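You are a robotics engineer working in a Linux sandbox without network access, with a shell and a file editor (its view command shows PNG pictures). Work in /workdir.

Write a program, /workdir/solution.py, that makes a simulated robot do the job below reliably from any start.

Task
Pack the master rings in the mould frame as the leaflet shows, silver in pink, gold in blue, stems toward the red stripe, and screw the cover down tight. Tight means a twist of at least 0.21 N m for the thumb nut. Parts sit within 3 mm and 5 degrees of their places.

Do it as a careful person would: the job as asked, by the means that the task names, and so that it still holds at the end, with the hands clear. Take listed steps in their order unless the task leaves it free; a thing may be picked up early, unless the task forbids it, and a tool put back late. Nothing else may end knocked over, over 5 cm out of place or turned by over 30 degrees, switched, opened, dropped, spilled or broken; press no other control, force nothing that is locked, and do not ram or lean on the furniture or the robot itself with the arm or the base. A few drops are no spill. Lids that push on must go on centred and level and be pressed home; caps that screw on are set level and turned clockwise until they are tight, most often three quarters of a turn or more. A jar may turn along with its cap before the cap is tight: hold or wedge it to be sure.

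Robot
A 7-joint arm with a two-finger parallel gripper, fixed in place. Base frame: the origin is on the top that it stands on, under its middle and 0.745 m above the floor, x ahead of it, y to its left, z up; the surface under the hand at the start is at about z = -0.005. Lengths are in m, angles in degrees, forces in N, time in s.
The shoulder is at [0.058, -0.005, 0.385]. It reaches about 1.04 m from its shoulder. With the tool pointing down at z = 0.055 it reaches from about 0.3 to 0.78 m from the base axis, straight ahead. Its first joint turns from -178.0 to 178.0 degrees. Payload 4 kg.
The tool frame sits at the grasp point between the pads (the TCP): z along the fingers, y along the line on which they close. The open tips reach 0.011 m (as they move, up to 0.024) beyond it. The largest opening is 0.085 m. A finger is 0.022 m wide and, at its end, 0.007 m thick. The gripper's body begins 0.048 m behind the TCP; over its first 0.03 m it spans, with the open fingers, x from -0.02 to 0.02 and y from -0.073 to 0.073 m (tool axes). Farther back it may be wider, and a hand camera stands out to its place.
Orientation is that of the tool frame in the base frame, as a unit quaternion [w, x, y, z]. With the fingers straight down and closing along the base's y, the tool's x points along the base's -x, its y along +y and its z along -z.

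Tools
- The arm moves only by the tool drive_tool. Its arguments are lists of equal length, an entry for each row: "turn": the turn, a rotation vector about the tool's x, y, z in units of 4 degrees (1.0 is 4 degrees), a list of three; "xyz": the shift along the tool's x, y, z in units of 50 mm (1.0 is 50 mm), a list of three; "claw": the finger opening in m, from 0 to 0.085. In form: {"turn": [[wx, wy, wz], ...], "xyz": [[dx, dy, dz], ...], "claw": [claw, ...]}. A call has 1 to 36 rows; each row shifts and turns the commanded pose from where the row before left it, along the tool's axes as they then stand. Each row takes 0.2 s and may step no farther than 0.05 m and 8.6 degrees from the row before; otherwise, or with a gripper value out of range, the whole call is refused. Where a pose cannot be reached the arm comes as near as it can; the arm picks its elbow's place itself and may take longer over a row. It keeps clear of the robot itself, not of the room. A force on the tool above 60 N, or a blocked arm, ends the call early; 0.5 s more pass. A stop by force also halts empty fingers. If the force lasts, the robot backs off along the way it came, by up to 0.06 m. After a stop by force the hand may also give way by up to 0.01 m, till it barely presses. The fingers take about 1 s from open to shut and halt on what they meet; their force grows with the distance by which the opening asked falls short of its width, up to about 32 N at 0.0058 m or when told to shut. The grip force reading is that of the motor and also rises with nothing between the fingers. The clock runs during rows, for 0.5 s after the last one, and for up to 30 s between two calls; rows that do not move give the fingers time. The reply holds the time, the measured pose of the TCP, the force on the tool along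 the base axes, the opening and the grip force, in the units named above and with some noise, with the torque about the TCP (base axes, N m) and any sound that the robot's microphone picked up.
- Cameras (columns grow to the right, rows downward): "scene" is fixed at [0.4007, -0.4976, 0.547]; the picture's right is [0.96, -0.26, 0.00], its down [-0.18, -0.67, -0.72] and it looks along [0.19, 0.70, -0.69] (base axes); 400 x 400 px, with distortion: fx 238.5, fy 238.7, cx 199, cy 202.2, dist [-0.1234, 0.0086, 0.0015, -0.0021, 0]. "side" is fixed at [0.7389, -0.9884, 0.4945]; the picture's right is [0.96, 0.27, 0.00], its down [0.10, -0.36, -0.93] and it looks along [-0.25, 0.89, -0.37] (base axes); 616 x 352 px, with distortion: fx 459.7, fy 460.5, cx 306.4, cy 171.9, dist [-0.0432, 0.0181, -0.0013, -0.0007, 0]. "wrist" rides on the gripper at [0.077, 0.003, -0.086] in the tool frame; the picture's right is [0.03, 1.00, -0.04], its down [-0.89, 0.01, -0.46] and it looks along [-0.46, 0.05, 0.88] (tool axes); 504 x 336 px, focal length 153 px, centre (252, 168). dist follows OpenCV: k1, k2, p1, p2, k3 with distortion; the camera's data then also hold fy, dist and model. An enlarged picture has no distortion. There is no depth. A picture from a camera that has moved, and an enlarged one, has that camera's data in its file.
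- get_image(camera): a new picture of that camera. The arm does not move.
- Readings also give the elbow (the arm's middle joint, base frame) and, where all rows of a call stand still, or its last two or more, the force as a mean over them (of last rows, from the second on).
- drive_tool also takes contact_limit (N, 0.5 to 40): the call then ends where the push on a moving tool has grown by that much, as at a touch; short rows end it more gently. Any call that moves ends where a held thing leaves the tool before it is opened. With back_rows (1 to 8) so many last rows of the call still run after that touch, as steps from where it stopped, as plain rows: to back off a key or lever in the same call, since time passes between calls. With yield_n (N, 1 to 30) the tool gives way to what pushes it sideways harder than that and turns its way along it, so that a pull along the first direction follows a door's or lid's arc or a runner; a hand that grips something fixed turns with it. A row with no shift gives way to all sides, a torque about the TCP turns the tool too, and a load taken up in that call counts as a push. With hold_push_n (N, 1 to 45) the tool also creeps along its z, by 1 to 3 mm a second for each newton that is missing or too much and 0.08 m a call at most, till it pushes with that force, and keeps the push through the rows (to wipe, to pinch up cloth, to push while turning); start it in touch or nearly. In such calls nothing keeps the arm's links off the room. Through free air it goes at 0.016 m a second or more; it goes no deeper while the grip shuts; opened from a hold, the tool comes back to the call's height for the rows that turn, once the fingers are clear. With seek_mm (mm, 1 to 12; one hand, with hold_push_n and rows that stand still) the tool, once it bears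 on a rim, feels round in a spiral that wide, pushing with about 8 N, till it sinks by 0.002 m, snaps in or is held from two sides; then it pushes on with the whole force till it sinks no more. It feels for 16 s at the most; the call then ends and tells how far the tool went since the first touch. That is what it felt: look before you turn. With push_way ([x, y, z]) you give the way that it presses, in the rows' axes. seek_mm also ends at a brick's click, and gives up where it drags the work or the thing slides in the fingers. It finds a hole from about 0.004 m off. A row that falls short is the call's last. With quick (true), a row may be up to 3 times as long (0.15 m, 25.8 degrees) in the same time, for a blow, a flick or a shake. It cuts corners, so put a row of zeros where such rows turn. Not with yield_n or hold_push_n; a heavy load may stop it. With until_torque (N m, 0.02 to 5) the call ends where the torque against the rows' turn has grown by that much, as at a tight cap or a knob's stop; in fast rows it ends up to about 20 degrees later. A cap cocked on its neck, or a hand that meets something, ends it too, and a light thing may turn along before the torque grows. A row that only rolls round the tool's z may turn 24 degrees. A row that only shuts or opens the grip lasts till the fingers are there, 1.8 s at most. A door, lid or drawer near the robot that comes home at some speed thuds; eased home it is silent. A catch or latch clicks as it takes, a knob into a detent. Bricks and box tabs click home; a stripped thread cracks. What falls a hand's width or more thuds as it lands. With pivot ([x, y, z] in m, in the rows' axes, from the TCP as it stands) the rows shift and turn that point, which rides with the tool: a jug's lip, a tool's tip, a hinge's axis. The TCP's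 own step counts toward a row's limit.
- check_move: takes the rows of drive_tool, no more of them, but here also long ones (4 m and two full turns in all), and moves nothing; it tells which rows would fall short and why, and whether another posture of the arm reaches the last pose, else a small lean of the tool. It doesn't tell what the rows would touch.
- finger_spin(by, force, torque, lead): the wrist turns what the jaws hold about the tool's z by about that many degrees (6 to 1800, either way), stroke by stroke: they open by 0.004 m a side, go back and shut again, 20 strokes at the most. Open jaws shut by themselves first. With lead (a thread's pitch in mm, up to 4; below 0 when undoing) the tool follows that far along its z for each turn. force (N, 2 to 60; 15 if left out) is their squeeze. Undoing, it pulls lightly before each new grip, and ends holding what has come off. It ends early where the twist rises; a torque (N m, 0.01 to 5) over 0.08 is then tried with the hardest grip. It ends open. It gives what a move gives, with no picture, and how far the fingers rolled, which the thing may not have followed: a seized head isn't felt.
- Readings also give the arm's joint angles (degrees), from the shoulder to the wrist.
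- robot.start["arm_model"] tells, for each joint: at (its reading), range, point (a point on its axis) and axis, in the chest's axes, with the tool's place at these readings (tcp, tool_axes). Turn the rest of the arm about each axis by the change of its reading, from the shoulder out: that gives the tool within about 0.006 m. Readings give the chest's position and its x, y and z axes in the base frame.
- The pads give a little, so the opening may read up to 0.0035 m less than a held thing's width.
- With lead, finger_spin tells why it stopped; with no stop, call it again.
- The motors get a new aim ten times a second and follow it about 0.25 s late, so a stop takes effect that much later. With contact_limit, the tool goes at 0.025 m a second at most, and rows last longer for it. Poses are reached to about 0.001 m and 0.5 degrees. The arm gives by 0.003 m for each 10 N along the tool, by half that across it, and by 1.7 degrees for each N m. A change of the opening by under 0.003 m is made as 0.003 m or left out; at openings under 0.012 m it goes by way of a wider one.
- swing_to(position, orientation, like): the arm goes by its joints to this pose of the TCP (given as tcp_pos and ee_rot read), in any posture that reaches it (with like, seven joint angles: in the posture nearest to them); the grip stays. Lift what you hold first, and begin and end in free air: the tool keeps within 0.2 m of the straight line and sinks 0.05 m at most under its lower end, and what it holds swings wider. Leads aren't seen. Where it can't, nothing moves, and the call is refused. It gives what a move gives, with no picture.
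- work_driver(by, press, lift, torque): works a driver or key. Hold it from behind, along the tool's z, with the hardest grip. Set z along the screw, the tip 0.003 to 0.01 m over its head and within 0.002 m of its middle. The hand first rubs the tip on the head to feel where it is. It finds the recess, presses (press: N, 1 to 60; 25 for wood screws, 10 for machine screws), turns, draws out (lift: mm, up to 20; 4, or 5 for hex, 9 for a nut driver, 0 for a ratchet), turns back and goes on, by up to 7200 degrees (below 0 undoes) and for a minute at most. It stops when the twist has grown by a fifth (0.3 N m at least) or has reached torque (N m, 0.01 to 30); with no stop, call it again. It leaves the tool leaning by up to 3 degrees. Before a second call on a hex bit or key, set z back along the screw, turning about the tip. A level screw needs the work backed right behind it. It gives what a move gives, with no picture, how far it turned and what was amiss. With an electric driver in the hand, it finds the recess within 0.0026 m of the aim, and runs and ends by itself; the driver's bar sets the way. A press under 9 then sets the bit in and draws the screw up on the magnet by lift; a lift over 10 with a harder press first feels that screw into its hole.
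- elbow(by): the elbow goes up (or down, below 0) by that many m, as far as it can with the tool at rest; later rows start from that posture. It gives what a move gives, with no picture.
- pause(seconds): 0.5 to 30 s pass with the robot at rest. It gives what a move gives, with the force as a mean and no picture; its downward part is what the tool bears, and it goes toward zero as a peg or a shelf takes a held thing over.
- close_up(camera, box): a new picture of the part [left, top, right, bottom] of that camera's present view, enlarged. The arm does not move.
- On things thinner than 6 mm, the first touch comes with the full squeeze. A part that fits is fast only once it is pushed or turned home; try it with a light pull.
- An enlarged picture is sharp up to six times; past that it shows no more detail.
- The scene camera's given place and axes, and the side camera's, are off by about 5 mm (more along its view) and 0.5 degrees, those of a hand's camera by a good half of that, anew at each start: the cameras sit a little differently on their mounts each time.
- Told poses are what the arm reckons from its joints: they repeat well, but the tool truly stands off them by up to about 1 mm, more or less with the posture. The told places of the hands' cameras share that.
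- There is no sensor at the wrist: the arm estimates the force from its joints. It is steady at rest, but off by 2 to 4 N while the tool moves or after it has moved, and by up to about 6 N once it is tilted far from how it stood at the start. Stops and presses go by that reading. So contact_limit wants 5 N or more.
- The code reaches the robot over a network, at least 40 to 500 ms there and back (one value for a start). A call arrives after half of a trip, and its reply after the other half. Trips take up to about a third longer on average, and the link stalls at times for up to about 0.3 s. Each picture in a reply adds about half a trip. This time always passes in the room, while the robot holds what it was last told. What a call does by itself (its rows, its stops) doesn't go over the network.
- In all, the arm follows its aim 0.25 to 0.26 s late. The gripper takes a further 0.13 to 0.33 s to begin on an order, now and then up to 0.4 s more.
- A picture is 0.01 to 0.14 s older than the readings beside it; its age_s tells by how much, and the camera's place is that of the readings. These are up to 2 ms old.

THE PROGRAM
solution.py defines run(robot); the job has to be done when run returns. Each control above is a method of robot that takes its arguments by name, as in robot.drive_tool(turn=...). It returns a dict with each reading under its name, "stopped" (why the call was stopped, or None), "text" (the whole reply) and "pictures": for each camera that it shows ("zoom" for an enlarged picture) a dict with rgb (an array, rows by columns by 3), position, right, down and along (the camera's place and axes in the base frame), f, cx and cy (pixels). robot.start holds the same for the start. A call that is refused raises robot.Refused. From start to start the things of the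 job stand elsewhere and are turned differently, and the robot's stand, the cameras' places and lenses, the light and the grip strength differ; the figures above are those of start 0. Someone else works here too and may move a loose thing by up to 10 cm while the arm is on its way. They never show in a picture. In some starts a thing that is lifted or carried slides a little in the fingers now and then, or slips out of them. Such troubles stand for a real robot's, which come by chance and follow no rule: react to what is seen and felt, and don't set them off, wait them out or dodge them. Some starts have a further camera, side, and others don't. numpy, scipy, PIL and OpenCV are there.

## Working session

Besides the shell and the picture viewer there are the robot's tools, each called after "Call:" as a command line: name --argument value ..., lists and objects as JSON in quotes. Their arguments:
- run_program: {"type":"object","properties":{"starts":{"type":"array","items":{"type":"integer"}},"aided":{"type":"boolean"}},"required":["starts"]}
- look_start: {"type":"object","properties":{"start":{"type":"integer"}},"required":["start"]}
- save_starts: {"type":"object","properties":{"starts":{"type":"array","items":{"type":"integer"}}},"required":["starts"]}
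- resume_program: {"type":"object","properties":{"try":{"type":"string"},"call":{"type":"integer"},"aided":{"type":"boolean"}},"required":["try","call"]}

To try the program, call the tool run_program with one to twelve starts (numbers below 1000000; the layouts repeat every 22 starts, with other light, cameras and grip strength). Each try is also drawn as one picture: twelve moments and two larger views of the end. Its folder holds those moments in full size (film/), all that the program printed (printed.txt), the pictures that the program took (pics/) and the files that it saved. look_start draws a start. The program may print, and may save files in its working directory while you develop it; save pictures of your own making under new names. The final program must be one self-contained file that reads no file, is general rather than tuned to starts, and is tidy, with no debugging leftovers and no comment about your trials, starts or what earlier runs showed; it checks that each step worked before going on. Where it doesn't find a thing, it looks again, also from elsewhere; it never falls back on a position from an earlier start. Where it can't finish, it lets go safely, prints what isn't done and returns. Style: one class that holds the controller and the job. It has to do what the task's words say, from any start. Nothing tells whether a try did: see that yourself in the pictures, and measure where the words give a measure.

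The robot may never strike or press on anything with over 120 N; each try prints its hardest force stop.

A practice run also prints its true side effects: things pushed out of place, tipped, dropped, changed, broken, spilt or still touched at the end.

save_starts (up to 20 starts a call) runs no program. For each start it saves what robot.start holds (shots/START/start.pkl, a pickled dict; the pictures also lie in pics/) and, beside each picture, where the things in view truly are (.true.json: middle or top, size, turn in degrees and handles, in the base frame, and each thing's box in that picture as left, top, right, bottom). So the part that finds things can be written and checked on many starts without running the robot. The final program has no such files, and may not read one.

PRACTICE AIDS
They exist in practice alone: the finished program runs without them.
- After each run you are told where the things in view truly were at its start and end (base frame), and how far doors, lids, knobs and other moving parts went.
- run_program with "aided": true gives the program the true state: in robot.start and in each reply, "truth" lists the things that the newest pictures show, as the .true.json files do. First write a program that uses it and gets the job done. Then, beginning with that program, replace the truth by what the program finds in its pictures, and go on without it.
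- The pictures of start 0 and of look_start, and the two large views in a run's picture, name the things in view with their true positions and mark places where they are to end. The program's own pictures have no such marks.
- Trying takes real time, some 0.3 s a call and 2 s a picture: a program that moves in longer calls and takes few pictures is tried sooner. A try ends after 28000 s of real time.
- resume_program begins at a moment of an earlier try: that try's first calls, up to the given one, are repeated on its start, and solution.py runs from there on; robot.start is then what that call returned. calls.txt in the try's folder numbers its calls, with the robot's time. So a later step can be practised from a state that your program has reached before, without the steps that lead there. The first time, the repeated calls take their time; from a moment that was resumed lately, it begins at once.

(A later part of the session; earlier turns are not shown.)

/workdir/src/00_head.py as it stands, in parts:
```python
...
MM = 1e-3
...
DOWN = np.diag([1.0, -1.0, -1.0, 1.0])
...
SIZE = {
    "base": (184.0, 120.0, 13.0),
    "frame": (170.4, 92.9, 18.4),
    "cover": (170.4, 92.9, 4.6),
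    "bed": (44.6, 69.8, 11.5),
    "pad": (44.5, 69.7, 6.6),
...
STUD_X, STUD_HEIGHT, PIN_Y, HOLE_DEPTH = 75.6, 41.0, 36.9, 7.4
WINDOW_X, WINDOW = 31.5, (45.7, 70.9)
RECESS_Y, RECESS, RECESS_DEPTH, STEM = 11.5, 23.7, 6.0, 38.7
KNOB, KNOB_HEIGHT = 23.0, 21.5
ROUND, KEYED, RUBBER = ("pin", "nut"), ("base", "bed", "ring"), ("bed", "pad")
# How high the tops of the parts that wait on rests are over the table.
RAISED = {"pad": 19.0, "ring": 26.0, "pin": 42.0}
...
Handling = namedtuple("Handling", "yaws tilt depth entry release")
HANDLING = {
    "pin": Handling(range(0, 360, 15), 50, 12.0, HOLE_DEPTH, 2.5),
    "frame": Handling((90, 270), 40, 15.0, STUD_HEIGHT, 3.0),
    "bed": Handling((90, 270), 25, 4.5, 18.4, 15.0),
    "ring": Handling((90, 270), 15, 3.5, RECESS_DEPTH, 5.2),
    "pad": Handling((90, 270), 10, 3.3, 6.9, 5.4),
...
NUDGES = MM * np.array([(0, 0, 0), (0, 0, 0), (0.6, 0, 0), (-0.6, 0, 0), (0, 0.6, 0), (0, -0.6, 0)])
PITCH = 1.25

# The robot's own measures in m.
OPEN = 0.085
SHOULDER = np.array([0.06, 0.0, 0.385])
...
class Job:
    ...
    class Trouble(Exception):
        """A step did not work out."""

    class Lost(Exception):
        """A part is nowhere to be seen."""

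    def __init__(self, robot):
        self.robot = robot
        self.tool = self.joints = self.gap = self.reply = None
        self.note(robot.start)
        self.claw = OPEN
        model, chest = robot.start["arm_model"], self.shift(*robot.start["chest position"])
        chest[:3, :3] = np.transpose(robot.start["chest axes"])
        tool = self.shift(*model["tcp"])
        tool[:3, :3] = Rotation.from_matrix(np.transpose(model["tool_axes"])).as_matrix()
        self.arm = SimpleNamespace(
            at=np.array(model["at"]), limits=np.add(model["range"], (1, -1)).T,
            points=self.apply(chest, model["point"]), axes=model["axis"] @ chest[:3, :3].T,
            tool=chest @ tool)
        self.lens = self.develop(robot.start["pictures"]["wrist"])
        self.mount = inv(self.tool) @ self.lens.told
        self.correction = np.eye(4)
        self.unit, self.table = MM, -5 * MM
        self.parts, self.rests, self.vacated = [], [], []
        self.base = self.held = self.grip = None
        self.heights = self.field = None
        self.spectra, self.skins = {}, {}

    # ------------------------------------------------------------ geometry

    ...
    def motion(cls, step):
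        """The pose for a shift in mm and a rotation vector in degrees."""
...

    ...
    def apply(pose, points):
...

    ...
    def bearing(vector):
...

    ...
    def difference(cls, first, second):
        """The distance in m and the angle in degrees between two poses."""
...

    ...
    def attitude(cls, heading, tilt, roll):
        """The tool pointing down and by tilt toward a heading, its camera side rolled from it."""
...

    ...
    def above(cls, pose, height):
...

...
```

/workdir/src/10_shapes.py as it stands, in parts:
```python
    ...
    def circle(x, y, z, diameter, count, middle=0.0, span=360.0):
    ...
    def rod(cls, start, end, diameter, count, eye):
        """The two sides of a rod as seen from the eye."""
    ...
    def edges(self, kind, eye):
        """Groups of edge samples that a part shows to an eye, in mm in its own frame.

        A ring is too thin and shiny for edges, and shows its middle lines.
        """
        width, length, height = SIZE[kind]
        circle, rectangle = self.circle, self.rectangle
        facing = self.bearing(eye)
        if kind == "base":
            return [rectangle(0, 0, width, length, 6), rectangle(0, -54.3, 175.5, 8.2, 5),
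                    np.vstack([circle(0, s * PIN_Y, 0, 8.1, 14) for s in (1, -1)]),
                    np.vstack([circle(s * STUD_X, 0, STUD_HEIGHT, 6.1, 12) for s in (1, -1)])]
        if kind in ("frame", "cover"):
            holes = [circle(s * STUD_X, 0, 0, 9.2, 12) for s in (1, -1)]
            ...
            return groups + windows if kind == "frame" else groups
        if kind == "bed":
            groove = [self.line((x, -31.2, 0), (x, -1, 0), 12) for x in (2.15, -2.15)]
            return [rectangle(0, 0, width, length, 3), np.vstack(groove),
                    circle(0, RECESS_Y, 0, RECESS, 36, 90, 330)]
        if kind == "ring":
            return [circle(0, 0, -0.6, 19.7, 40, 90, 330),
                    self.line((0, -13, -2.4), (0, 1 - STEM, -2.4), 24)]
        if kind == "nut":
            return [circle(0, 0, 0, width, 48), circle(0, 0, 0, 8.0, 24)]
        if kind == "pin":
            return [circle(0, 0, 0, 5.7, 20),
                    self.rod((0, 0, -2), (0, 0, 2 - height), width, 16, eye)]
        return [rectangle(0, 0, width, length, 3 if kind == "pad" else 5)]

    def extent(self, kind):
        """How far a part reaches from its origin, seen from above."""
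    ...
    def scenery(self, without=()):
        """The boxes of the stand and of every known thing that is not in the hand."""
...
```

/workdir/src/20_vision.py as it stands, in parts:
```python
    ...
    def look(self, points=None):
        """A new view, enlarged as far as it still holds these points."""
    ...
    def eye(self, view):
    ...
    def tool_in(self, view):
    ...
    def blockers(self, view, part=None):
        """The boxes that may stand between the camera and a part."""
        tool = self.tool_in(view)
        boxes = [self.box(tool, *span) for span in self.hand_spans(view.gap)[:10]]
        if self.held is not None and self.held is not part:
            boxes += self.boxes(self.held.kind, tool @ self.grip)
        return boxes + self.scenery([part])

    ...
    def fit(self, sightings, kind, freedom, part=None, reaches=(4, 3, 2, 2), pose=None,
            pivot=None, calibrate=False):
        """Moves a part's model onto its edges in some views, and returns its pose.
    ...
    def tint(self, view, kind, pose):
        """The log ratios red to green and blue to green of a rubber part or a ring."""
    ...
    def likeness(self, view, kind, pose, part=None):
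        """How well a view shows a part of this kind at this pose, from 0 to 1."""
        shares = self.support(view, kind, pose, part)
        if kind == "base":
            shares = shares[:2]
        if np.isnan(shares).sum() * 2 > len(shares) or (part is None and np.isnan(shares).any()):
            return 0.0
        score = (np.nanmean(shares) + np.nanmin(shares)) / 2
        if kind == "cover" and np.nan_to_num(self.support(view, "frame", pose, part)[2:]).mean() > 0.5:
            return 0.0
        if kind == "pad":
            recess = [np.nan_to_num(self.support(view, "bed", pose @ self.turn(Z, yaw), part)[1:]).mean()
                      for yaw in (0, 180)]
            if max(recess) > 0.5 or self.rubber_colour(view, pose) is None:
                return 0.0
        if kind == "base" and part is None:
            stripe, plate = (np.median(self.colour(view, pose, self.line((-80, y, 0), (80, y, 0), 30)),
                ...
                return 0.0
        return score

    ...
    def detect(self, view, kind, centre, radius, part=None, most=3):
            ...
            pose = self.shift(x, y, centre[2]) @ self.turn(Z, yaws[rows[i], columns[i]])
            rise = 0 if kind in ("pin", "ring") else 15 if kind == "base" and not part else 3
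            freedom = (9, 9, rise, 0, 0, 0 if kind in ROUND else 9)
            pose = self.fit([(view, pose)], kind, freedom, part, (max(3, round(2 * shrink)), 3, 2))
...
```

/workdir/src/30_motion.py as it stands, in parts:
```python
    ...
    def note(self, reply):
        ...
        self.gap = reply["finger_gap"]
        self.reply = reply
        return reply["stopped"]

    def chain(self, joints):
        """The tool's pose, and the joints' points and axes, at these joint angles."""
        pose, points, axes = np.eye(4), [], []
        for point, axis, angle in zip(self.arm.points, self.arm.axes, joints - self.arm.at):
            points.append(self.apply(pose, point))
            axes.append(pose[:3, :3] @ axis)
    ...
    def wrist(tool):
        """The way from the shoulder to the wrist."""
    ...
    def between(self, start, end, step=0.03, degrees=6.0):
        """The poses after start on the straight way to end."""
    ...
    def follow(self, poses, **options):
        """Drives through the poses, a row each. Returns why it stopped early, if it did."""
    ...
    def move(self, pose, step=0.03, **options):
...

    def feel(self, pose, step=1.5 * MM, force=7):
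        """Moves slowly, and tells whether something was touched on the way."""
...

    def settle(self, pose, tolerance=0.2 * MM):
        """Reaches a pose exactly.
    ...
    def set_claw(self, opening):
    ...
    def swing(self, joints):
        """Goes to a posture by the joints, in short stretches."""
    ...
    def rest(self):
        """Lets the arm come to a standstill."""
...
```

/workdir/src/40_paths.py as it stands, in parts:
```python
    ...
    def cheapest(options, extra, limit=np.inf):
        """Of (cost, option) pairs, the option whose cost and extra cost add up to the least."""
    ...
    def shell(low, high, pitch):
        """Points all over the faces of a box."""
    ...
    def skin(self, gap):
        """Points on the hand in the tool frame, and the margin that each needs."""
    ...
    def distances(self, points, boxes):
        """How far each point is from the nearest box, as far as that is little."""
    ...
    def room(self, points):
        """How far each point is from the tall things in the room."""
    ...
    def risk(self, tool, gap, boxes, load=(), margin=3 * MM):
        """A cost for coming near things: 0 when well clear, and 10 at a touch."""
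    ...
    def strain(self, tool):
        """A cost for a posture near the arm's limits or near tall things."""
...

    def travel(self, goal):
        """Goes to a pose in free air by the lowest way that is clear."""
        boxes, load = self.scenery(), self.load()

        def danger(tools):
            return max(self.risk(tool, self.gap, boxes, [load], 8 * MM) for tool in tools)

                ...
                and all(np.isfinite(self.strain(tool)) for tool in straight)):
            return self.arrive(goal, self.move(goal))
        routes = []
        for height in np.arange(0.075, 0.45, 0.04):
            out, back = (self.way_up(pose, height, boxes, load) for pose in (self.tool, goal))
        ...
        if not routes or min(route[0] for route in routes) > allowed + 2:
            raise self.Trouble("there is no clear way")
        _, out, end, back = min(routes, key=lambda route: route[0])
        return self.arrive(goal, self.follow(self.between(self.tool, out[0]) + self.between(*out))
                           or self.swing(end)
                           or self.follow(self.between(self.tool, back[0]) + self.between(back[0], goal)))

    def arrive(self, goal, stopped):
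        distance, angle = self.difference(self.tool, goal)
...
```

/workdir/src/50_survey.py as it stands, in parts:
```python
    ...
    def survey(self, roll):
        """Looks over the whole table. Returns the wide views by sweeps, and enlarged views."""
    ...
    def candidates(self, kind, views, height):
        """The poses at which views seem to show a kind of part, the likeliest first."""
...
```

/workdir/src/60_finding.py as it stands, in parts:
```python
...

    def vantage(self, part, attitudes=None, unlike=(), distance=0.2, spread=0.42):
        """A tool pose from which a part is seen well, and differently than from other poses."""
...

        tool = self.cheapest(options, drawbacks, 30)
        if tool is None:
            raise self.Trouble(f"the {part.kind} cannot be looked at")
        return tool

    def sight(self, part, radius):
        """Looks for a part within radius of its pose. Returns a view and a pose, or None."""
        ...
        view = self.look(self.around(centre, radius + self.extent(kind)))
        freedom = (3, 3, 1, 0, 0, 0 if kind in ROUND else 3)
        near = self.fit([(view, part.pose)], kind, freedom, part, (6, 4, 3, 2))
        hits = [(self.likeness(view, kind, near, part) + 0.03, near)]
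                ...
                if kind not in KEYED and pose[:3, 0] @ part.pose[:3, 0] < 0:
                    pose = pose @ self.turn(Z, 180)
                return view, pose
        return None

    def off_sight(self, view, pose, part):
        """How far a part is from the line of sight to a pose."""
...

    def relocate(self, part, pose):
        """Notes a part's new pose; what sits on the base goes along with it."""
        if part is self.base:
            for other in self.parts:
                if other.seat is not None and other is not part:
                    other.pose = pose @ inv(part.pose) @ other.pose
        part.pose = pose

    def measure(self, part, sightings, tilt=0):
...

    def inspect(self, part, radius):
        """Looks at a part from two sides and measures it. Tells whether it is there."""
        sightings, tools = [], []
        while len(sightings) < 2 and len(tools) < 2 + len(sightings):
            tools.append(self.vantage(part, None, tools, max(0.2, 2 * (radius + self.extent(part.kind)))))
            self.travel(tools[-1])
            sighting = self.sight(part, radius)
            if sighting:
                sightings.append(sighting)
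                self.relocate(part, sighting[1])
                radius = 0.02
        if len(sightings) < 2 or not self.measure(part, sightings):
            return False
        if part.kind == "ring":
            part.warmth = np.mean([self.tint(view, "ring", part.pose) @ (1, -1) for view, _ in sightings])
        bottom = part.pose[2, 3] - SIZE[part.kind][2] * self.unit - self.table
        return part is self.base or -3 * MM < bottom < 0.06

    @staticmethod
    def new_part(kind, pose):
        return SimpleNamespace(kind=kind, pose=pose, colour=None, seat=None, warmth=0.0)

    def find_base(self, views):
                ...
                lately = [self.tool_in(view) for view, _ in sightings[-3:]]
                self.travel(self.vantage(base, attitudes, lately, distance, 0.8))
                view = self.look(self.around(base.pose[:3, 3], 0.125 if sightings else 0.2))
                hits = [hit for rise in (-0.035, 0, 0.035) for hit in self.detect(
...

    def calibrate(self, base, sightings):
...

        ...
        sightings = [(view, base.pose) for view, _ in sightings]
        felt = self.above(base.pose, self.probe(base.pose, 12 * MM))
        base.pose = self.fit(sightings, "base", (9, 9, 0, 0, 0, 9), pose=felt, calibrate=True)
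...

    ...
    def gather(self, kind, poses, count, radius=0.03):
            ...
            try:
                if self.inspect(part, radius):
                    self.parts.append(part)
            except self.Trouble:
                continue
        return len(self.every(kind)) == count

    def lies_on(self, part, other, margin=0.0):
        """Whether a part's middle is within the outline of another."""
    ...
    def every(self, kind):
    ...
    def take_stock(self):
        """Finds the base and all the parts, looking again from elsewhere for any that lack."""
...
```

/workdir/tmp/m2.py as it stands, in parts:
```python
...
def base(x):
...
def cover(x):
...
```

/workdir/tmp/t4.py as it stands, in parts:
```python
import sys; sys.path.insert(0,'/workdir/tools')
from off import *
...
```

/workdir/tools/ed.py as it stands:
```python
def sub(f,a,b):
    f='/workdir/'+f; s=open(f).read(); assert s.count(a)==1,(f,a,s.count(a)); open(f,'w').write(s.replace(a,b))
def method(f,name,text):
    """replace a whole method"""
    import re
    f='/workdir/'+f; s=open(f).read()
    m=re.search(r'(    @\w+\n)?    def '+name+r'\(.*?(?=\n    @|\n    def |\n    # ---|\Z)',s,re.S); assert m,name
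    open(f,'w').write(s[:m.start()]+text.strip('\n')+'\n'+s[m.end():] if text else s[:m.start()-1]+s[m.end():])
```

View /workdir/tmp/a.png

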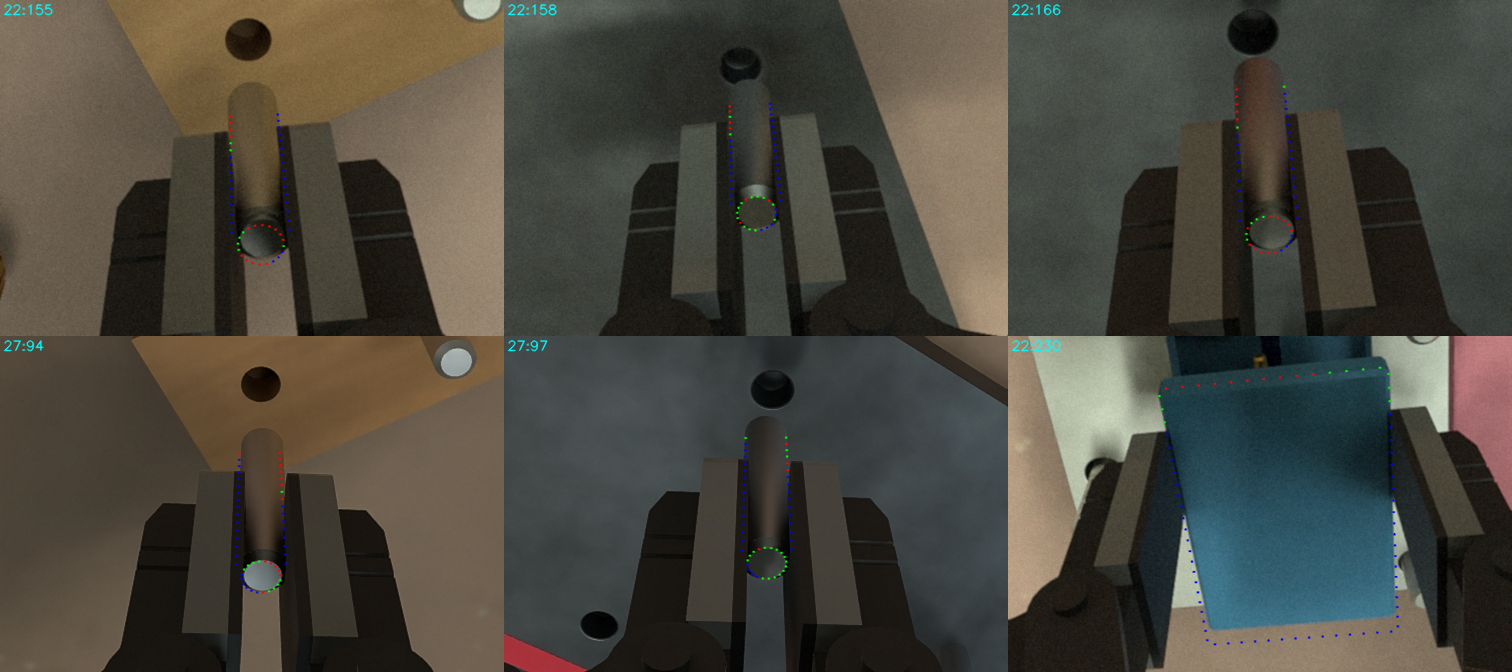

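```bash
cd /workdir && cat > tmp/e1.py <<'E'
import sys; sys.path.insert(0,'/workdir/tools')
from ed import *
H='src/00_head.py'
sub(H,'''ROUND, KEYED, RUBBER = ("pin", "nut"), ("base", "bed", "ring"), ("bed", "pad")
''','''ROUND, KEYED = ("pin", "nut"), ("base", "bed", "ring")
RUBBER, SUNK = ("bed", "pad"), ("bed", "ring", "pad")
''')
sub(H,'''Handling((90, 270), 15, 3.5, RECESS_DEPTH, 5.2)''','''Handling((90, 270), 15, 3.7, RECESS_DEPTH, 5.4)''')
sub(H,'''    class Lost(Exception):
        """A part is nowhere to be seen."""

''','')
sub(H,'''        self.tool = self.joints = self.gap = self.reply = None
''','''        self.tool = self.joints = self.gap = self.reply = None
        self.base = self.held = self.grip = self.width = None
''')
sub(H,'''        self.base = self.held = self.grip = None
        self.heights''','''        self.heights''')

S='src/10_shapes.py'
sub(S,'''        A ring is too thin and shiny for edges, and shows its middle lines.
        """
        width, length, height = SIZE[kind]''','''        Unless it is held, a ring is too thin and shiny for edges, and shows its middle lines.
        """
        width, length, height = SIZE[kind.split()[-1]]''')
sub(S,'''        if kind == "nut":
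            return [circle(0, 0, 0, width, 48)''','''        if kind == "held ring":
            return [np.vstack([circle(0, 0, near, diameter, 14, facing, 145),
                               circle(0, 0, -height - near, diameter, 14, facing + 180, 145)])
                    for diameter, near in ((21.8, -5.3), (17.8, -0.7))
                    ] + [self.rod((0, -15, -3), (0, 1 - STEM, -3), 2.6, 14, eye)]
        if kind == "held pin":
            return [circle(0, 0, 0, 5.7, 20), circle(0, 0, 0.9 - height, width, 12, facing, 150)]
        if kind == "nut":
            return [circle(0, 0, 0, width, 48)''')

V='src/20_vision.py'
sub(V,'''        return boxes + self.scenery([part])''','''        return boxes + self.scenery([part, *self.every("bed")])''')
sub(V,'''        score = (np.nanmean(shares) + np.nanmin(shares)) / 2
''','''        score = (np.nanmean(shares) + np.nanmin(shares)) / 2
        if kind == "pin":
            score = 0.6 * np.nan_to_num(shares[0]) ** 2 + 0.4 * score
''')

M='src/30_motion.py'
sub(M,'''        self.reply = reply
''','''        self.reply = reply
        if self.held and (self.gap < self.width - 4.5 * MM or reply["finger_force"] < 1):
            part, self.held = self.held, None
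            pose = self.tool @ self.grip
            part.pose = (self.shift(*pose[:2, 3], self.table + SIZE[part.kind][2] * self.unit)
                         @ self.turn(Z, self.bearing(pose[:3, 0])))
            raise self.Trouble(f"the {part.kind} slipped out of the fingers")
''')

P='src/40_paths.py'
sub(P,'''    def travel(self, goal):
        """Goes to a pose in free air by the lowest way that is clear."""''','''    def travel(self, goal):
        if not self.try_travel(goal):
            raise self.Trouble("there is no clear way")

    def try_travel(self, goal):
        """Goes to a pose in free air by the lowest clear way. Tells whether there was one."""''')
sub(P,'''            return self.arrive(goal, self.move(goal))
''','''            self.arrive(goal, self.move(goal))
            return True
''')
sub(P,'''            raise self.Trouble("there is no clear way")
        _, out''','''            return False
        _, out''')
sub(P,'''        return self.arrive(goal, self.follow(self.between(self.tool, out[0]) + self.between(*out))
                           or self.swing(end)
                           or self.follow(self.between(self.tool, back[0]) + self.between(back[0], goal)))
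''','''        self.arrive(goal, self.follow(self.between(self.tool, out[0]) + self.between(*out))
                    or self.swing(end)
                    or self.follow(self.between(self.tool, back[0]) + self.between(back[0], goal)))
        return True
''')

F='src/60_finding.py'
sub(F,'''        tool = self.cheapest(options, drawbacks, 30)
        if tool is None:
            raise self.Trouble(f"the {part.kind} cannot be looked at")
        return tool
''','''        return self.cheapest(options, drawbacks, 30)

    def face(self, part, attitudes=None, unlike=(), **wishes):
        """Goes to a vantage on a part. Tells whether one could be reached."""
        for _ in range(3):
            tool = self.vantage(part, attitudes, unlike, **wishes)
            if tool is None or self.try_travel(tool):
                return tool is not None
            unlike = [*unlike, tool]
        return False
''')
sub(F,'def vantage(self, part, attitudes=None, unlike=(), distance','def vantage(self, part, attitudes, unlike, distance')
method(F,'relocate','''
    def relocate(self, part, pose):
        """Notes a part's new pose; the parts of the mould go along with each other."""
        part.pose = pose
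        for other in self.parts:
            if other.seat is not None and part.seat is not None:
                other.pose = pose @ inv(part.seat) @ other.seat
''')
method(F,'measure','''
    def measure(self, part, sightings):
        """Works out a part's pose from several sightings. Tells whether they agree."""
        freedom = (9, 9, 9 if part.seat is None else 0, 0, 0, 0 if part.kind in ROUND else 9)
        self.relocate(part, self.fit(sightings, part.kind, freedom, part, reaches=()))
        return all(self.off_sight(*sighting, part) < 1.8 * MM for sighting in sightings)
''')
sub(F,'''        freedom = (3, 3, 1, 0, 0, 0 if kind in ROUND else 3)
''','''        freedom = (3, 3, int(part.seat is None), 0, 0, 0 if kind in ROUND else 3)
''')
sub(F,'''                    pose = pose @ self.turn(Z, 180)
''','''                    pose = pose @ self.turn(Z, 180)
''')
sub(V,'''            rise = 0 if kind in ("pin", "ring") else 15 if kind == "base" and not part else 3
''','''            rise = 15 if kind == "base" else 3
            if kind in ("pin", "ring") or (part and part.seat is not None):
                rise = 0
''')
method(F,'inspect','''
    def inspect(self, part, radius):
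        """Looks at a part from two sides and measures it. Tells whether it is there."""
        sightings, tools = [], [self.tool]
        while len(sightings) < 2 and len(tools) < 3 + len(sightings):
            if not self.face(part, None, tools, distance=max(0.2, 2 * (radius + self.extent(part.kind)))):
                return False
            tools.append(self.tool)
            sighting = self.sight(part, radius)
            if sighting:
                sightings.append(sighting)
                self.relocate(part, sighting[1])
                radius = 0.02
        if len(sightings) < 2 or not self.measure(part, sightings):
            return False
        if part.kind == "ring":
            part.warmth = np.mean([self.tint(view, "ring", part.pose) @ (1, -1) for view, _ in sightings])
        return -3 * MM < part.pose[2, 3] - SIZE[part.kind][2] * self.unit - self.table < 0.06
''')
sub(F,"colour=None, seat=None, warmth=0.0)","origin=pose, seat=None, colour=None, warmth=0)")
sub(F,'''                self.travel(self.vantage(base, attitudes, lately, distance, 0.8))
''','''                if not self.face(base, attitudes, lately, distance=distance, spread=0.8):
                    continue
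''')
sub(F,"self.probe(base.pose, 12 * MM)","self.probe(base.pose)")
method(F,'probe','''
    def probe(self, pose):
        """Presses the shut fingers on a face till it gives no more. Returns its height over pose."""
        tools = [self.above(pose @ self.turn(Z, yaw) @ DOWN, self.tip(0)) for yaw in (0, 90, 180, 270)]
        boxes = self.scenery()
        tool = self.cheapest(
            [(self.difference(self.tool, tool)[1] / 200, tool) for tool in tools],
            lambda tool: self.effort(self.above(tool, 4 * MM), 0, boxes, 0.05))
        if tool is None:
            raise self.Trouble("the mould is out of reach")
        self.travel(self.above(tool, 0.045))
        self.set_claw(0)
        self.feel(self.above(tool, 0.012), 5 * MM, 12)
        heights = [np.inf]
        for _ in range(5):
            self.feel(self.above(tool, -0.012), 1 * MM, 6)
            self.rest()
            heights.append(self.tool[2, 3] - tool[2, 3])
            if abs(heights[-1] - heights[-2]) < 0.5 * MM:
                break
            self.lift(4 * MM)
        self.lift(0.045)
        return np.mean(heights[-2:])
''')
sub(F,'''            try:
                if self.inspect(part, radius):
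                    self.parts.append(part)
            except self.Trouble:
                continue
''','''            if self.inspect(part, radius):
                self.parts.append(part)
''')
sub(M,'''    def feel(self''','''    def lift(self, height):
        self.move(self.above(self.tool, height), 8 * MM)

    def feel(self''')
E
python3 tmp/e1.py
cat > src/70_handling.py <<'E'

    # ------------------------------------------------------------ handling

    def hold(self, kind, yaw, tilt, depth, offset=0.0, skew=0.0):
        """A way to hold a part: the tool's pose on it, and the width between the fingers.

        offset moves the fingers along the part; by skew the part turns as they close.
        """
        width = self.unit * {"frame": 2 * WINDOW_X - WINDOW[0],
                             "cover": KNOB}.get(kind, SIZE[kind][int(yaw % 180 == 0)])
        pose, tip = self.attitude(yaw, tilt, 0), self.tip(width)
        face = self.apply(pose, self.shell((-0.011, 0, tip - 0.038), (0.011, 0, tip), MM))
        top = face[:, 2].min() + depth * MM
        pose[:3, 3] = *-face[face[:, 2] < top, :2].mean(axis=0), -top
        pose = self.shift(0, offset * self.unit, KNOB_HEIGHT * self.unit * (kind == "cover")) @ pose
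        spare = (8 if kind == "ring" else 12) * MM + 0.03 * np.sin(np.radians(abs(skew)))
        return SimpleNamespace(pose=self.turn(Z, skew) @ pose, grip=inv(pose), width=width,
                               opening=min(OPEN, width + spare), depth=depth * MM)

    def turns(self, kind, pose):
        """The poses in which a part looks the same."""
        step = 15 if kind in ROUND else 360 if kind in KEYED else 180
        return [pose @ self.turn(Z, yaw) for yaw in range(0, 360, step)]

    def effort(self, tool, gap, boxes, rise):
        """A cost for working at a pose and coming down to it from a height."""
        cost = self.strain(tool)
        if np.isfinite(cost):
            cost = max(cost, self.strain(self.above(tool, rise))) + self.risk(tool, gap, boxes)
        return cost

    def best_turn(self, kind, seat, grip, width, boxes):
        """Of the ways round that a part may take its seat, the easiest, and its cost."""
        def tool(turn):
            return self.above(self.base.pose @ turn, HANDLING[kind].release * self.unit) @ inv(grip)

        def twist(turn):
            outward = self.wrist(tool(turn))
            return (1 - outward @ tool(turn)[:3, 0] / norm(outward)) / 2

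        def effort(turn):
            return self.effort(tool(turn), width + 6 * MM, boxes, 0.06)

        best = self.cheapest([(twist(turn), turn) for turn in self.turns(kind, seat)], effort)
        return best, np.inf if best is None else effort(best)

    @staticmethod
    def styles(kind, direct):
        """The arguments of hold, with their costs, for seating a part directly or for shifting it."""
        handling = HANDLING[kind]
        sides = [(0, yaw, 0) for yaw in handling.yaws]
        skews = (0, 8, -8, 15, -15) if kind in RUBBER and not direct else (0,)
        if kind in RUBBER:
            sides += [(abs(offset) / 20, yaw, offset)
                      for yaw in handling.yaws for offset in (8, -8, 15, -15)]
            sides += [] if direct else [(5, 0, 0), (5, 180, 0)]
        for (cost, yaw, offset), skew, tilt in itertools.product(sides, skews, range(-40, 66, 5)):
            if not direct or abs(tilt) <= handling.tilt:
                depth = handling.depth + min(abs(tilt) / 20, 1.5)
                if kind in RUBBER and not direct:
                    depth = 9.0
                yield (cost + max(tilt / 10, -tilt / 6) + abs(skew) / 4,
                       (kind, yaw, tilt, depth, offset, skew))

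    def choose_hold(self, part, seat):
        """The best hold on a part, and whether it serves to put the part into its seat."""
        here, there = self.scenery(), self.scenery([part])
        options = [(cost + 10 * (not direct), (style, direct))
                   for direct in {False, seat is not None}
                   for cost, style in self.styles(part.kind, direct)]

        def effort(option):
            hold = self.hold(*option[0])
            cost = self.effort(part.pose @ hold.pose, hold.opening, here, 0.04)
            if option[1] and cost < 40:
                cost += self.best_turn(part.kind, seat, hold.grip, hold.width, there)[1]
            elif seat is not None:
                cost += upright
            return cost

        if seat is not None:
            plain = [self.hold(*style) for cost, style in self.styles(part.kind, True) if style[2] == 0]
            upright = min(self.best_turn(part.kind, seat, hold.grip, hold.width, there)[1]
                          for hold in plain[:10])
        option = self.cheapest(options, effort, 60)
        if option is None:
            raise self.Trouble(f"the {part.kind} cannot be reached")
        return self.hold(*option[0]), option[1]

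    def close_in(self, part, hover):
        """Comes to a tool pose given in a part's frame, measuring the part on the way."""
        sightings, expected = [], part.pose
        for far in (True, False):
            tool = part.pose @ hover
            distance = 0.13 + self.extent(part.kind)
            if not (far and (self.face(part, [tool], [tool], distance=distance)
                             or self.face(part, None, [tool], distance=distance))):
                self.travel(tool)
            sighting = self.sight(part, 0.015)
            if sighting is None:
                raise self.Trouble(f"the {part.kind} is not where it was")
            sightings.append(sighting)
            self.relocate(part, sighting[1])
        agreed = self.measure(part, sightings)
        freedom = (1, 1, 0, 0, 0, 0 if part.kind in ROUND else 0.2)
        self.relocate(part, self.fit(sightings[1:], part.kind, freedom, part, pose=part.pose))
        distance, angle = self.difference(expected, part.pose)
        if not agreed or distance > 8 * MM or angle > 6:
            raise self.Trouble(f"the {part.kind} has moved")

    def pick(self, part, hold):
        """Takes a part and lifts it clear."""
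        self.set_claw(hold.opening)
        self.close_in(part, self.above(hold.pose, hold.depth + 0.022))
        tool = part.pose @ hold.pose
        self.settle(self.above(tool, hold.depth + 2 * MM), 0.4 * MM)
        self.feel(tool, 3 * MM)
        if self.difference(self.tool, tool)[0] > 2 * MM:
            raise self.Trouble(f"the fingers do not get round the {part.kind}")
        if part.kind in SUNK and self.difference(self.tool, tool)[0] > 0.4 * MM:
            self.settle(tool, 0.25 * MM)
        self.set_claw(hold.width - 3 * MM if part.kind in RUBBER else 0)
        if abs(self.gap - hold.width) > 4 * MM or self.reply["finger_force"] < 2:
            raise self.Trouble(f"the fingers missed the {part.kind}")
        self.held, self.grip, self.width, part.origin = part, hold.grip.copy(), hold.width, part.pose
        self.grip[::2, 3] = (inv(self.tool) @ part.pose)[::2, 3]
        for x in {"frame": (-50, -25, 0, 25, 50), "bed": (0,)}.get(part.kind, ()):
            self.vacated.append(self.apply(part.pose, X * x * self.unit)[:2])
        self.lift(0.035)

    def check_grip(self):
        """Measures how the held part sits in the fingers."""
        part, kind = self.held, self.held.kind
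        model = f"held {kind}" if kind in ("pin", "ring") else kind
        points = self.apply(self.tool, self.load())
        view = self.look(np.vstack([points + 8 * MM, points - 8 * MM]))
        tool = self.tool_in(view)
        pinch = tool @ self.shift(0, 0, self.tip(self.gap) - HANDLING[kind].depth * MM / 2)
        freedom = (1, 0.5, 0.5, 0.3, 1, 0 if kind in ROUND else 1)
        best, grip = 0.0, self.grip
        slides = itertools.product((0, 2, -2, 4, -4, 7, -7), (0, 5, -5, 10, -10, 20, -20))
        for shift, tilt in sorted(slides, key=lambda slide: np.abs(slide) @ (2, 1)):
            doubt = 0.012 * abs(shift) + 0.006 * abs(tilt) + 0.1 * bool(shift or tilt)
            if best < 1 - doubt:
                slid = pinch @ self.motion((shift, 0, 0, 0, tilt, 0)) @ inv(pinch) @ tool @ self.grip
                pose = self.fit([(view, slid)], model, freedom, part, (6, 4, 3, 2), pivot=pinch)
                score = self.likeness(view, model, pose, part) - doubt
                if score > best:
                    best, grip = score, inv(tool) @ pose
        if best > 0.55:
            self.grip = grip
        return best

    def release(self):
        """Lets the held part go where it is, and lifts the fingers clear."""
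        part, self.held = self.held, None
        part.pose = self.tool @ self.grip
        self.set_claw(max(self.gap, self.width - MM) + 4.5 * MM)
        self.lift(0.035)

    def place(self, seat):
        """Puts the held part into its seat, which is given in the base's frame."""
        part, kind, handling = self.held, self.held.kind, HANDLING[self.held.kind]
        host = self.every("frame")[0] if kind in SUNK else self.base
        entry, release = handling.entry * self.unit, handling.release * self.unit
        self.check_grip()
        seat, _ = self.best_turn(kind, seat, self.grip, self.width, self.scenery())
        if seat is None:
            raise self.Trouble(f"the seat of the {kind} is out of reach")
        self.close_in(host, self.above(inv(host.seat) @ seat, entry + 0.015) @ inv(self.grip))
        for nudge in NUDGES:
            self.check_grip()
            tool = self.base.pose @ seat @ self.shift(*nudge) @ inv(self.grip)
            self.settle(self.above(tool, entry + 1.5 * MM))
            touched = self.feel(self.above(tool, -5 * MM), 2 * MM)
            if touched and -3.5 * MM < self.tool[2, 3] - tool[2, 3] < release:
                self.release()
                part.pose = self.base.pose @ seat
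                return
            self.move(self.above(tool, entry + 6 * MM), 5 * MM)
        raise self.Trouble(f"the {kind} does not go in")

    def clearing(self):
        """A pose for the held part where a larger one lay and it is easy to take, or None."""
        kind, boxes, options = self.held.kind, self.scenery(), []
        upright, load = self.hold(kind, 90, 0, HANDLING[kind].depth), self.load()
        for spot, yaw in itertools.product(self.vacated, range(0, 360, 15)):
            pose = self.shift(*spot, self.table + SIZE[kind][2] * self.unit) @ self.turn(Z, yaw)
            points = self.apply(pose @ inv(self.grip), load)
            space = min(self.distances(points, boxes).min(), self.room(points).min())
            options.append((self.difference(self.tool @ self.grip, pose)[1] / 180
                            + 30 * max(0, 1 - space / 0.025) ** 2, pose))

        def effort(pose):
            tool = self.above(pose, 3 * MM) @ inv(self.grip)
            return self.effort(tool, self.gap + 6 * MM, boxes, 0.05) + min(
                self.effort(pose @ turn @ upright.pose, upright.opening, boxes, 0.05)
                for turn in (np.eye(4), self.turn(Z, 180)))

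        return self.cheapest(options, effort, 30)

    def set_aside(self):
        """Puts the held part down on a free spot, or else where it was taken from."""
        part, pose = self.held, self.clearing()
        pose = part.origin if pose is None else pose
        tool = pose @ inv(self.grip)
        self.travel(self.above(tool, 0.04))
        self.settle(self.above(tool, 0.015))
        lowest = self.apply(tool, self.skin(self.gap)[0])[:, 2].min()
        self.feel(self.above(tool, max(0.5 * MM, self.table + MM - lowest)), 3 * MM)
        self.release()
        part.pose = pose

    # ------------------------------------------------------------ screwing

    def stroke_plan(self, nut):
        """The holds, STROKE_STEP apart, of the longest clear stroke on a nut."""
        boxes, best = self.scenery([nut]), []
        home = self.above(nut.pose, -self.thread_left(nut))
        heading = self.bearing(nut.pose[:3, 3] - SHOULDER) - self.bearing(nut.pose[:3, 0])
        for tilt in (0, -8, 8, -15, 15):
            run = []
            for yaw in np.arange(132, -133, -STROKE_STEP):
                hold = self.hold("nut", heading + yaw, tilt, HANDLING["nut"].depth)
                clear = self.effort(home @ hold.pose, hold.opening, boxes, 0.04) < 2.5
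                run = run + [hold] if clear else []
                best = max(best, run, key=len)
            if len(best) > 8:
                break
        if len(best) < 6:
            raise self.Trouble("there is no room to turn the nut")
        return best

    def thread_left(self, nut):
        """How far a nut is above the cover."""
        return nut.pose[2, 3] - SIZE["nut"][2] * self.unit - self.every("cover")[0].pose[2, 3]

    def stroke(self, nut, holds, sense=1, test=False):
        """Turns a nut through holds, and goes back open.

        Tells whether the nut resisted; a test reads the twist at rest after small turns.
        """
        lead = sense * PITCH * self.unit * STROKE_STEP / 360
        sinks = np.minimum(lead * np.arange(len(holds)), max(0, self.thread_left(nut)))
        poses = [self.above(nut.pose, -sink) @ hold.pose for sink, hold in zip(sinks, holds)]
        self.set_claw(0)
        if test:
            twists = []
            for start, end in zip(poses, poses[1:5]):
                for pose in self.between(start, end, degrees=3):
                    self.follow([pose])
                    twists.append(self.reply["moment"][2])
            resisted = sorted(twists)[-2] > TIGHT
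        else:
            resisted = bool(self.follow(poses[1:], **{"until_torque": 0.35} if sense > 0 else {}))
        self.set_claw(holds[0].width + 8 * MM)
        reached = np.argmin([self.difference(self.tool, pose)[1] for pose in poses])
        nut.pose = self.above(nut.pose, -sinks[reached])
        self.follow([nut.pose @ hold.pose for hold in [*holds[reached::-2], holds[0]]], quick=True)
        return resisted

    def tighten(self, nut):
        """Screws a nut down on the cover. One that jams on the way is screwed off again."""
        holds = self.stroke_plan(nut)
        first = holds[0]
        self.set_claw(first.opening)
        self.close_in(nut, self.above(first.pose, 0.03))
        self.settle(self.above(nut.pose @ first.pose, first.depth + 2 * MM))
        self.feel(nut.pose @ first.pose, 3 * MM)
        tests = 0
        for _ in range(12 + int(3600 / STROKE_STEP / (len(holds) - 1))):
            if self.stroke(nut, holds) or tests or self.thread_left(nut) < 0.1 * MM:
                tests = tests + 1 if self.stroke(nut, holds, test=True) else 0
            if tests == 2:
                break
        self.lift(0.035)
        if tests < 2 or not self.inspect(nut, 0.01) or self.thread_left(nut) > 2 * MM:
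            raise self.Trouble("the nut does not come down tight")
E
cat > src/80_job.py <<'E'

    # ------------------------------------------------------------- the job

    def find_again(self, part):
        """Looks for a part nearby and then everywhere. Tells whether it was found."""
        known = part.pose
        levels = [known[2, 3]]
        for floor in () if part.seat is not None else (0, 15, 30):
            level = self.table + (floor + SIZE[part.kind][2]) * self.unit
            levels += [level] * int(abs(level - known[2, 3]) > 5 * MM)
        for radius, level in [(0.02, levels[0])] + [(0.13, level) for level in levels]:
            self.relocate(part, self.above(known, level - known[2, 3]))
            if self.inspect(part, radius):
                return True
        for roll in (0, 25):
            self.relocate(part, known)
            _, views = self.survey(roll)
            for level in levels[:2]:
                for pose in self.candidates(part.kind, views, level)[:4]:
                    self.relocate(part, self.above(pose, level - pose[2, 3]))
                    if self.inspect(part, 0.03):
                        return True
        self.relocate(part, known)
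        return False

    def fetch(self, part, seat):
        """Gets a part into the hand in a way that suits its seat."""
        for other in self.every("nut"):
            if (other.seat is None and self.lies_on(other, part, 8 * MM)
                    and other.pose[2, 3] > part.pose[2, 3] + 8 * MM and self.find_again(other)):
                self.fetch(other, None)
        for _ in range(1 if seat is None else 3):
            hold, direct = self.choose_hold(part, seat)
            self.pick(part, hold)
            if direct:
                return
            self.set_aside()
        if seat is not None:
            raise self.Trouble(f"the {part.kind} cannot be taken the right way")

    def at_seat(self, part, seat, distance, angle):
        """Whether a part is over or in its seat, within a distance and an angle."""
        steps = [inv(self.base.pose @ turn) @ part.pose for turn in self.turns(part.kind, seat)]
        return any(norm(step[:2, 3]) < distance
                   and (part.kind in ROUND or abs(self.bearing(step[:3, 0])) < angle) for step in steps)

    def confirm(self, part, seat):
        """Checks that a part sits in its seat. Parts in the frame are pressed home for that."""
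        if part.kind in SUNK:
            frame, goal = self.every("frame")[0], self.base.pose @ seat
            height = self.probe(goal @ self.shift(0, -4 * MM * (part.kind != "pad"), 0))
            sighting = self.face(frame, distance=0.17) and self.sight(frame, 0.015)
            if not sighting:
                raise self.Trouble("the frame is not where it was")
            view, pose = sighting
            self.relocate(frame, pose)
            part.pose = self.fit([(view, self.base.pose @ seat)], part.kind, (1, 1, 0, 0, 0, 1.5), part)
            seen = self.likeness(view, part.kind, part.pose, part) > 0.5
        else:
            seen = self.inspect(part, 0.01)
            height = part.pose[2, 3] - (self.base.pose @ seat)[2, 3]
        if not seen or abs(height) > 2 * MM or not self.at_seat(part, seat, 2.5 * MM, 4):
            raise self.Trouble(f"the {part.kind} does not sit in its place")
        measured = inv(self.base.pose) @ part.pose
        nearest = min(self.turns(part.kind, seat), key=lambda turn: self.difference(turn, measured)[1])
        part.seat = measured if part.kind in SUNK else nearest
        part.pose = self.base.pose @ part.seat

    def recover(self, part):
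        """Gets clear after a mishap. Tells whether the mould and the part are found again."""
        if self.held is None:
            self.set_claw(self.gap + 4.5 * MM)
        self.lift(np.clip(self.table + 0.12 - self.tool[2, 3], 0, 0.05))
        return self.find_again(self.base) and (self.held is part or self.find_again(part))

    def install(self, part, seat):
        """Brings a part to its seat, trying again after mishaps."""
        trouble = None
        for attempt in range(ATTEMPTS):
            try:
                if attempt and not self.recover(part):
                    break
                if self.held and (self.held is not part or attempt % 2 == 0):
                    self.set_aside()
                if self.held or not self.at_seat(part, seat, 4 * MM, 8) or attempt % 3 == 2:
                    high = self.above(seat, NUT_TRAVEL * self.unit * (part.kind == "nut"))
                    if self.held is None:
                        self.fetch(part, high)
                    self.place(high)
                if part.kind == "nut":
                    self.tighten(part)
                return self.confirm(part, seat)
            except self.Trouble as error:
                trouble = error
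        raise trouble

    def assemble(self):
        self.take_stock()
        while self.steps:
            kind, colour, position = self.steps[0]
            part = next(part for part in self.every(kind) if part.seat is None and part.colour == colour)
            seat = self.shift(*np.multiply(position, self.unit))
            if kind == "ring":
                bed = min(self.every("bed"), key=lambda bed: self.difference(bed.seat, seat)[0])
                seat = bed.seat @ self.shift(0, RECESS_Y * self.unit, 0)
            self.install(part, seat)
            self.steps.pop(0)

    def retire(self):
        """Puts down what the hand holds, and takes the hand clear."""
        for _ in range(3):
            try:
                if self.held is None:
                    self.set_claw(self.gap + 4.5 * MM)
                self.lift(np.clip(self.table + 0.15 - self.tool[2, 3], 0, 0.1))
                if self.held is None:
                    return
                self.set_aside()
            except (self.Trouble, self.robot.Refused) as error:
                print(f"While letting go: {error}.")

    def run(self):
        try:
            self.assemble()
            print("The mould is packed, and both nuts are tight.")
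        except (self.Trouble, self.robot.Refused) as error:
            names = [f"{colour or ''} {kind}".strip() for kind, colour, _ in self.steps]
            print(f"Stopped: {error}. Not in place: {', '.join(names)}.")
        self.retire()
E
cat > tmp/e2.py <<'E'
import sys; sys.path.insert(0,'/workdir/tools')
from ed import *
H='src/00_head.py'
sub(H,'''PITCH = 1.25
''','''PITCH, NUT_TRAVEL = 1.25, 9.0
STROKE_STEP = 8.25
# The twist that a tight nut has to show: the 0.21 N m asked for, and the reading's error.
TIGHT = 0.29
ATTEMPTS = 7

# The leaflet's order: each part's kind and colour, and its seat on the base in mm.
STEPS = (
    ("pin", None, (0, PIN_Y, 31.2)), ("pin", None, (0, -PIN_Y, 31.2)),
    ("frame", None, (0, 0, 18.4)),
    ("bed", "pink", (-WINDOW_X, 0, 11.5)), ("bed", "blue", (WINDOW_X, 0, 11.5)),
    ("ring", "silver", (-WINDOW_X, RECESS_Y, 11.5)), ("ring", "gold", (WINDOW_X, RECESS_Y, 11.5)),
    ("pad", "pink", (-WINDOW_X, 0, 18.1)), ("pad", "blue", (WINDOW_X, 0, 18.1)),
    ("cover", None, (0, 0, 23.0)),
    ("nut", None, (STUD_X, 0, 37.5)), ("nut", None, (-STUD_X, 0, 37.5)),
)
''')
sub(H,'''        self.spectra, self.skins = {}, {}
''','''        self.spectra, self.skins = {}, {}
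        self.steps = list(STEPS)
''')
sub('src/70_handling.py','''        if tests < 2 or not self.inspect(nut, 0.01) or self.thread_left(nut) > 2 * MM:
''','''        if tests < 2:
''')
E
python3 tmp/e2.py; ./build.sh; sed -n '/def take_stock/,$p' src/60_finding.py | head -5
```

```text
    def take_stock(self):
        """Finds the base and all the parts, looking again from elsewhere for any that lack."""
        wanted = {"frame": 1, "cover": 1, "nut": 2, "bed": 2, "pad": 2, "ring": 2, "block": 1}
        for roll in (0, 25, -25):
            sweeps, views = self.survey(roll)
```

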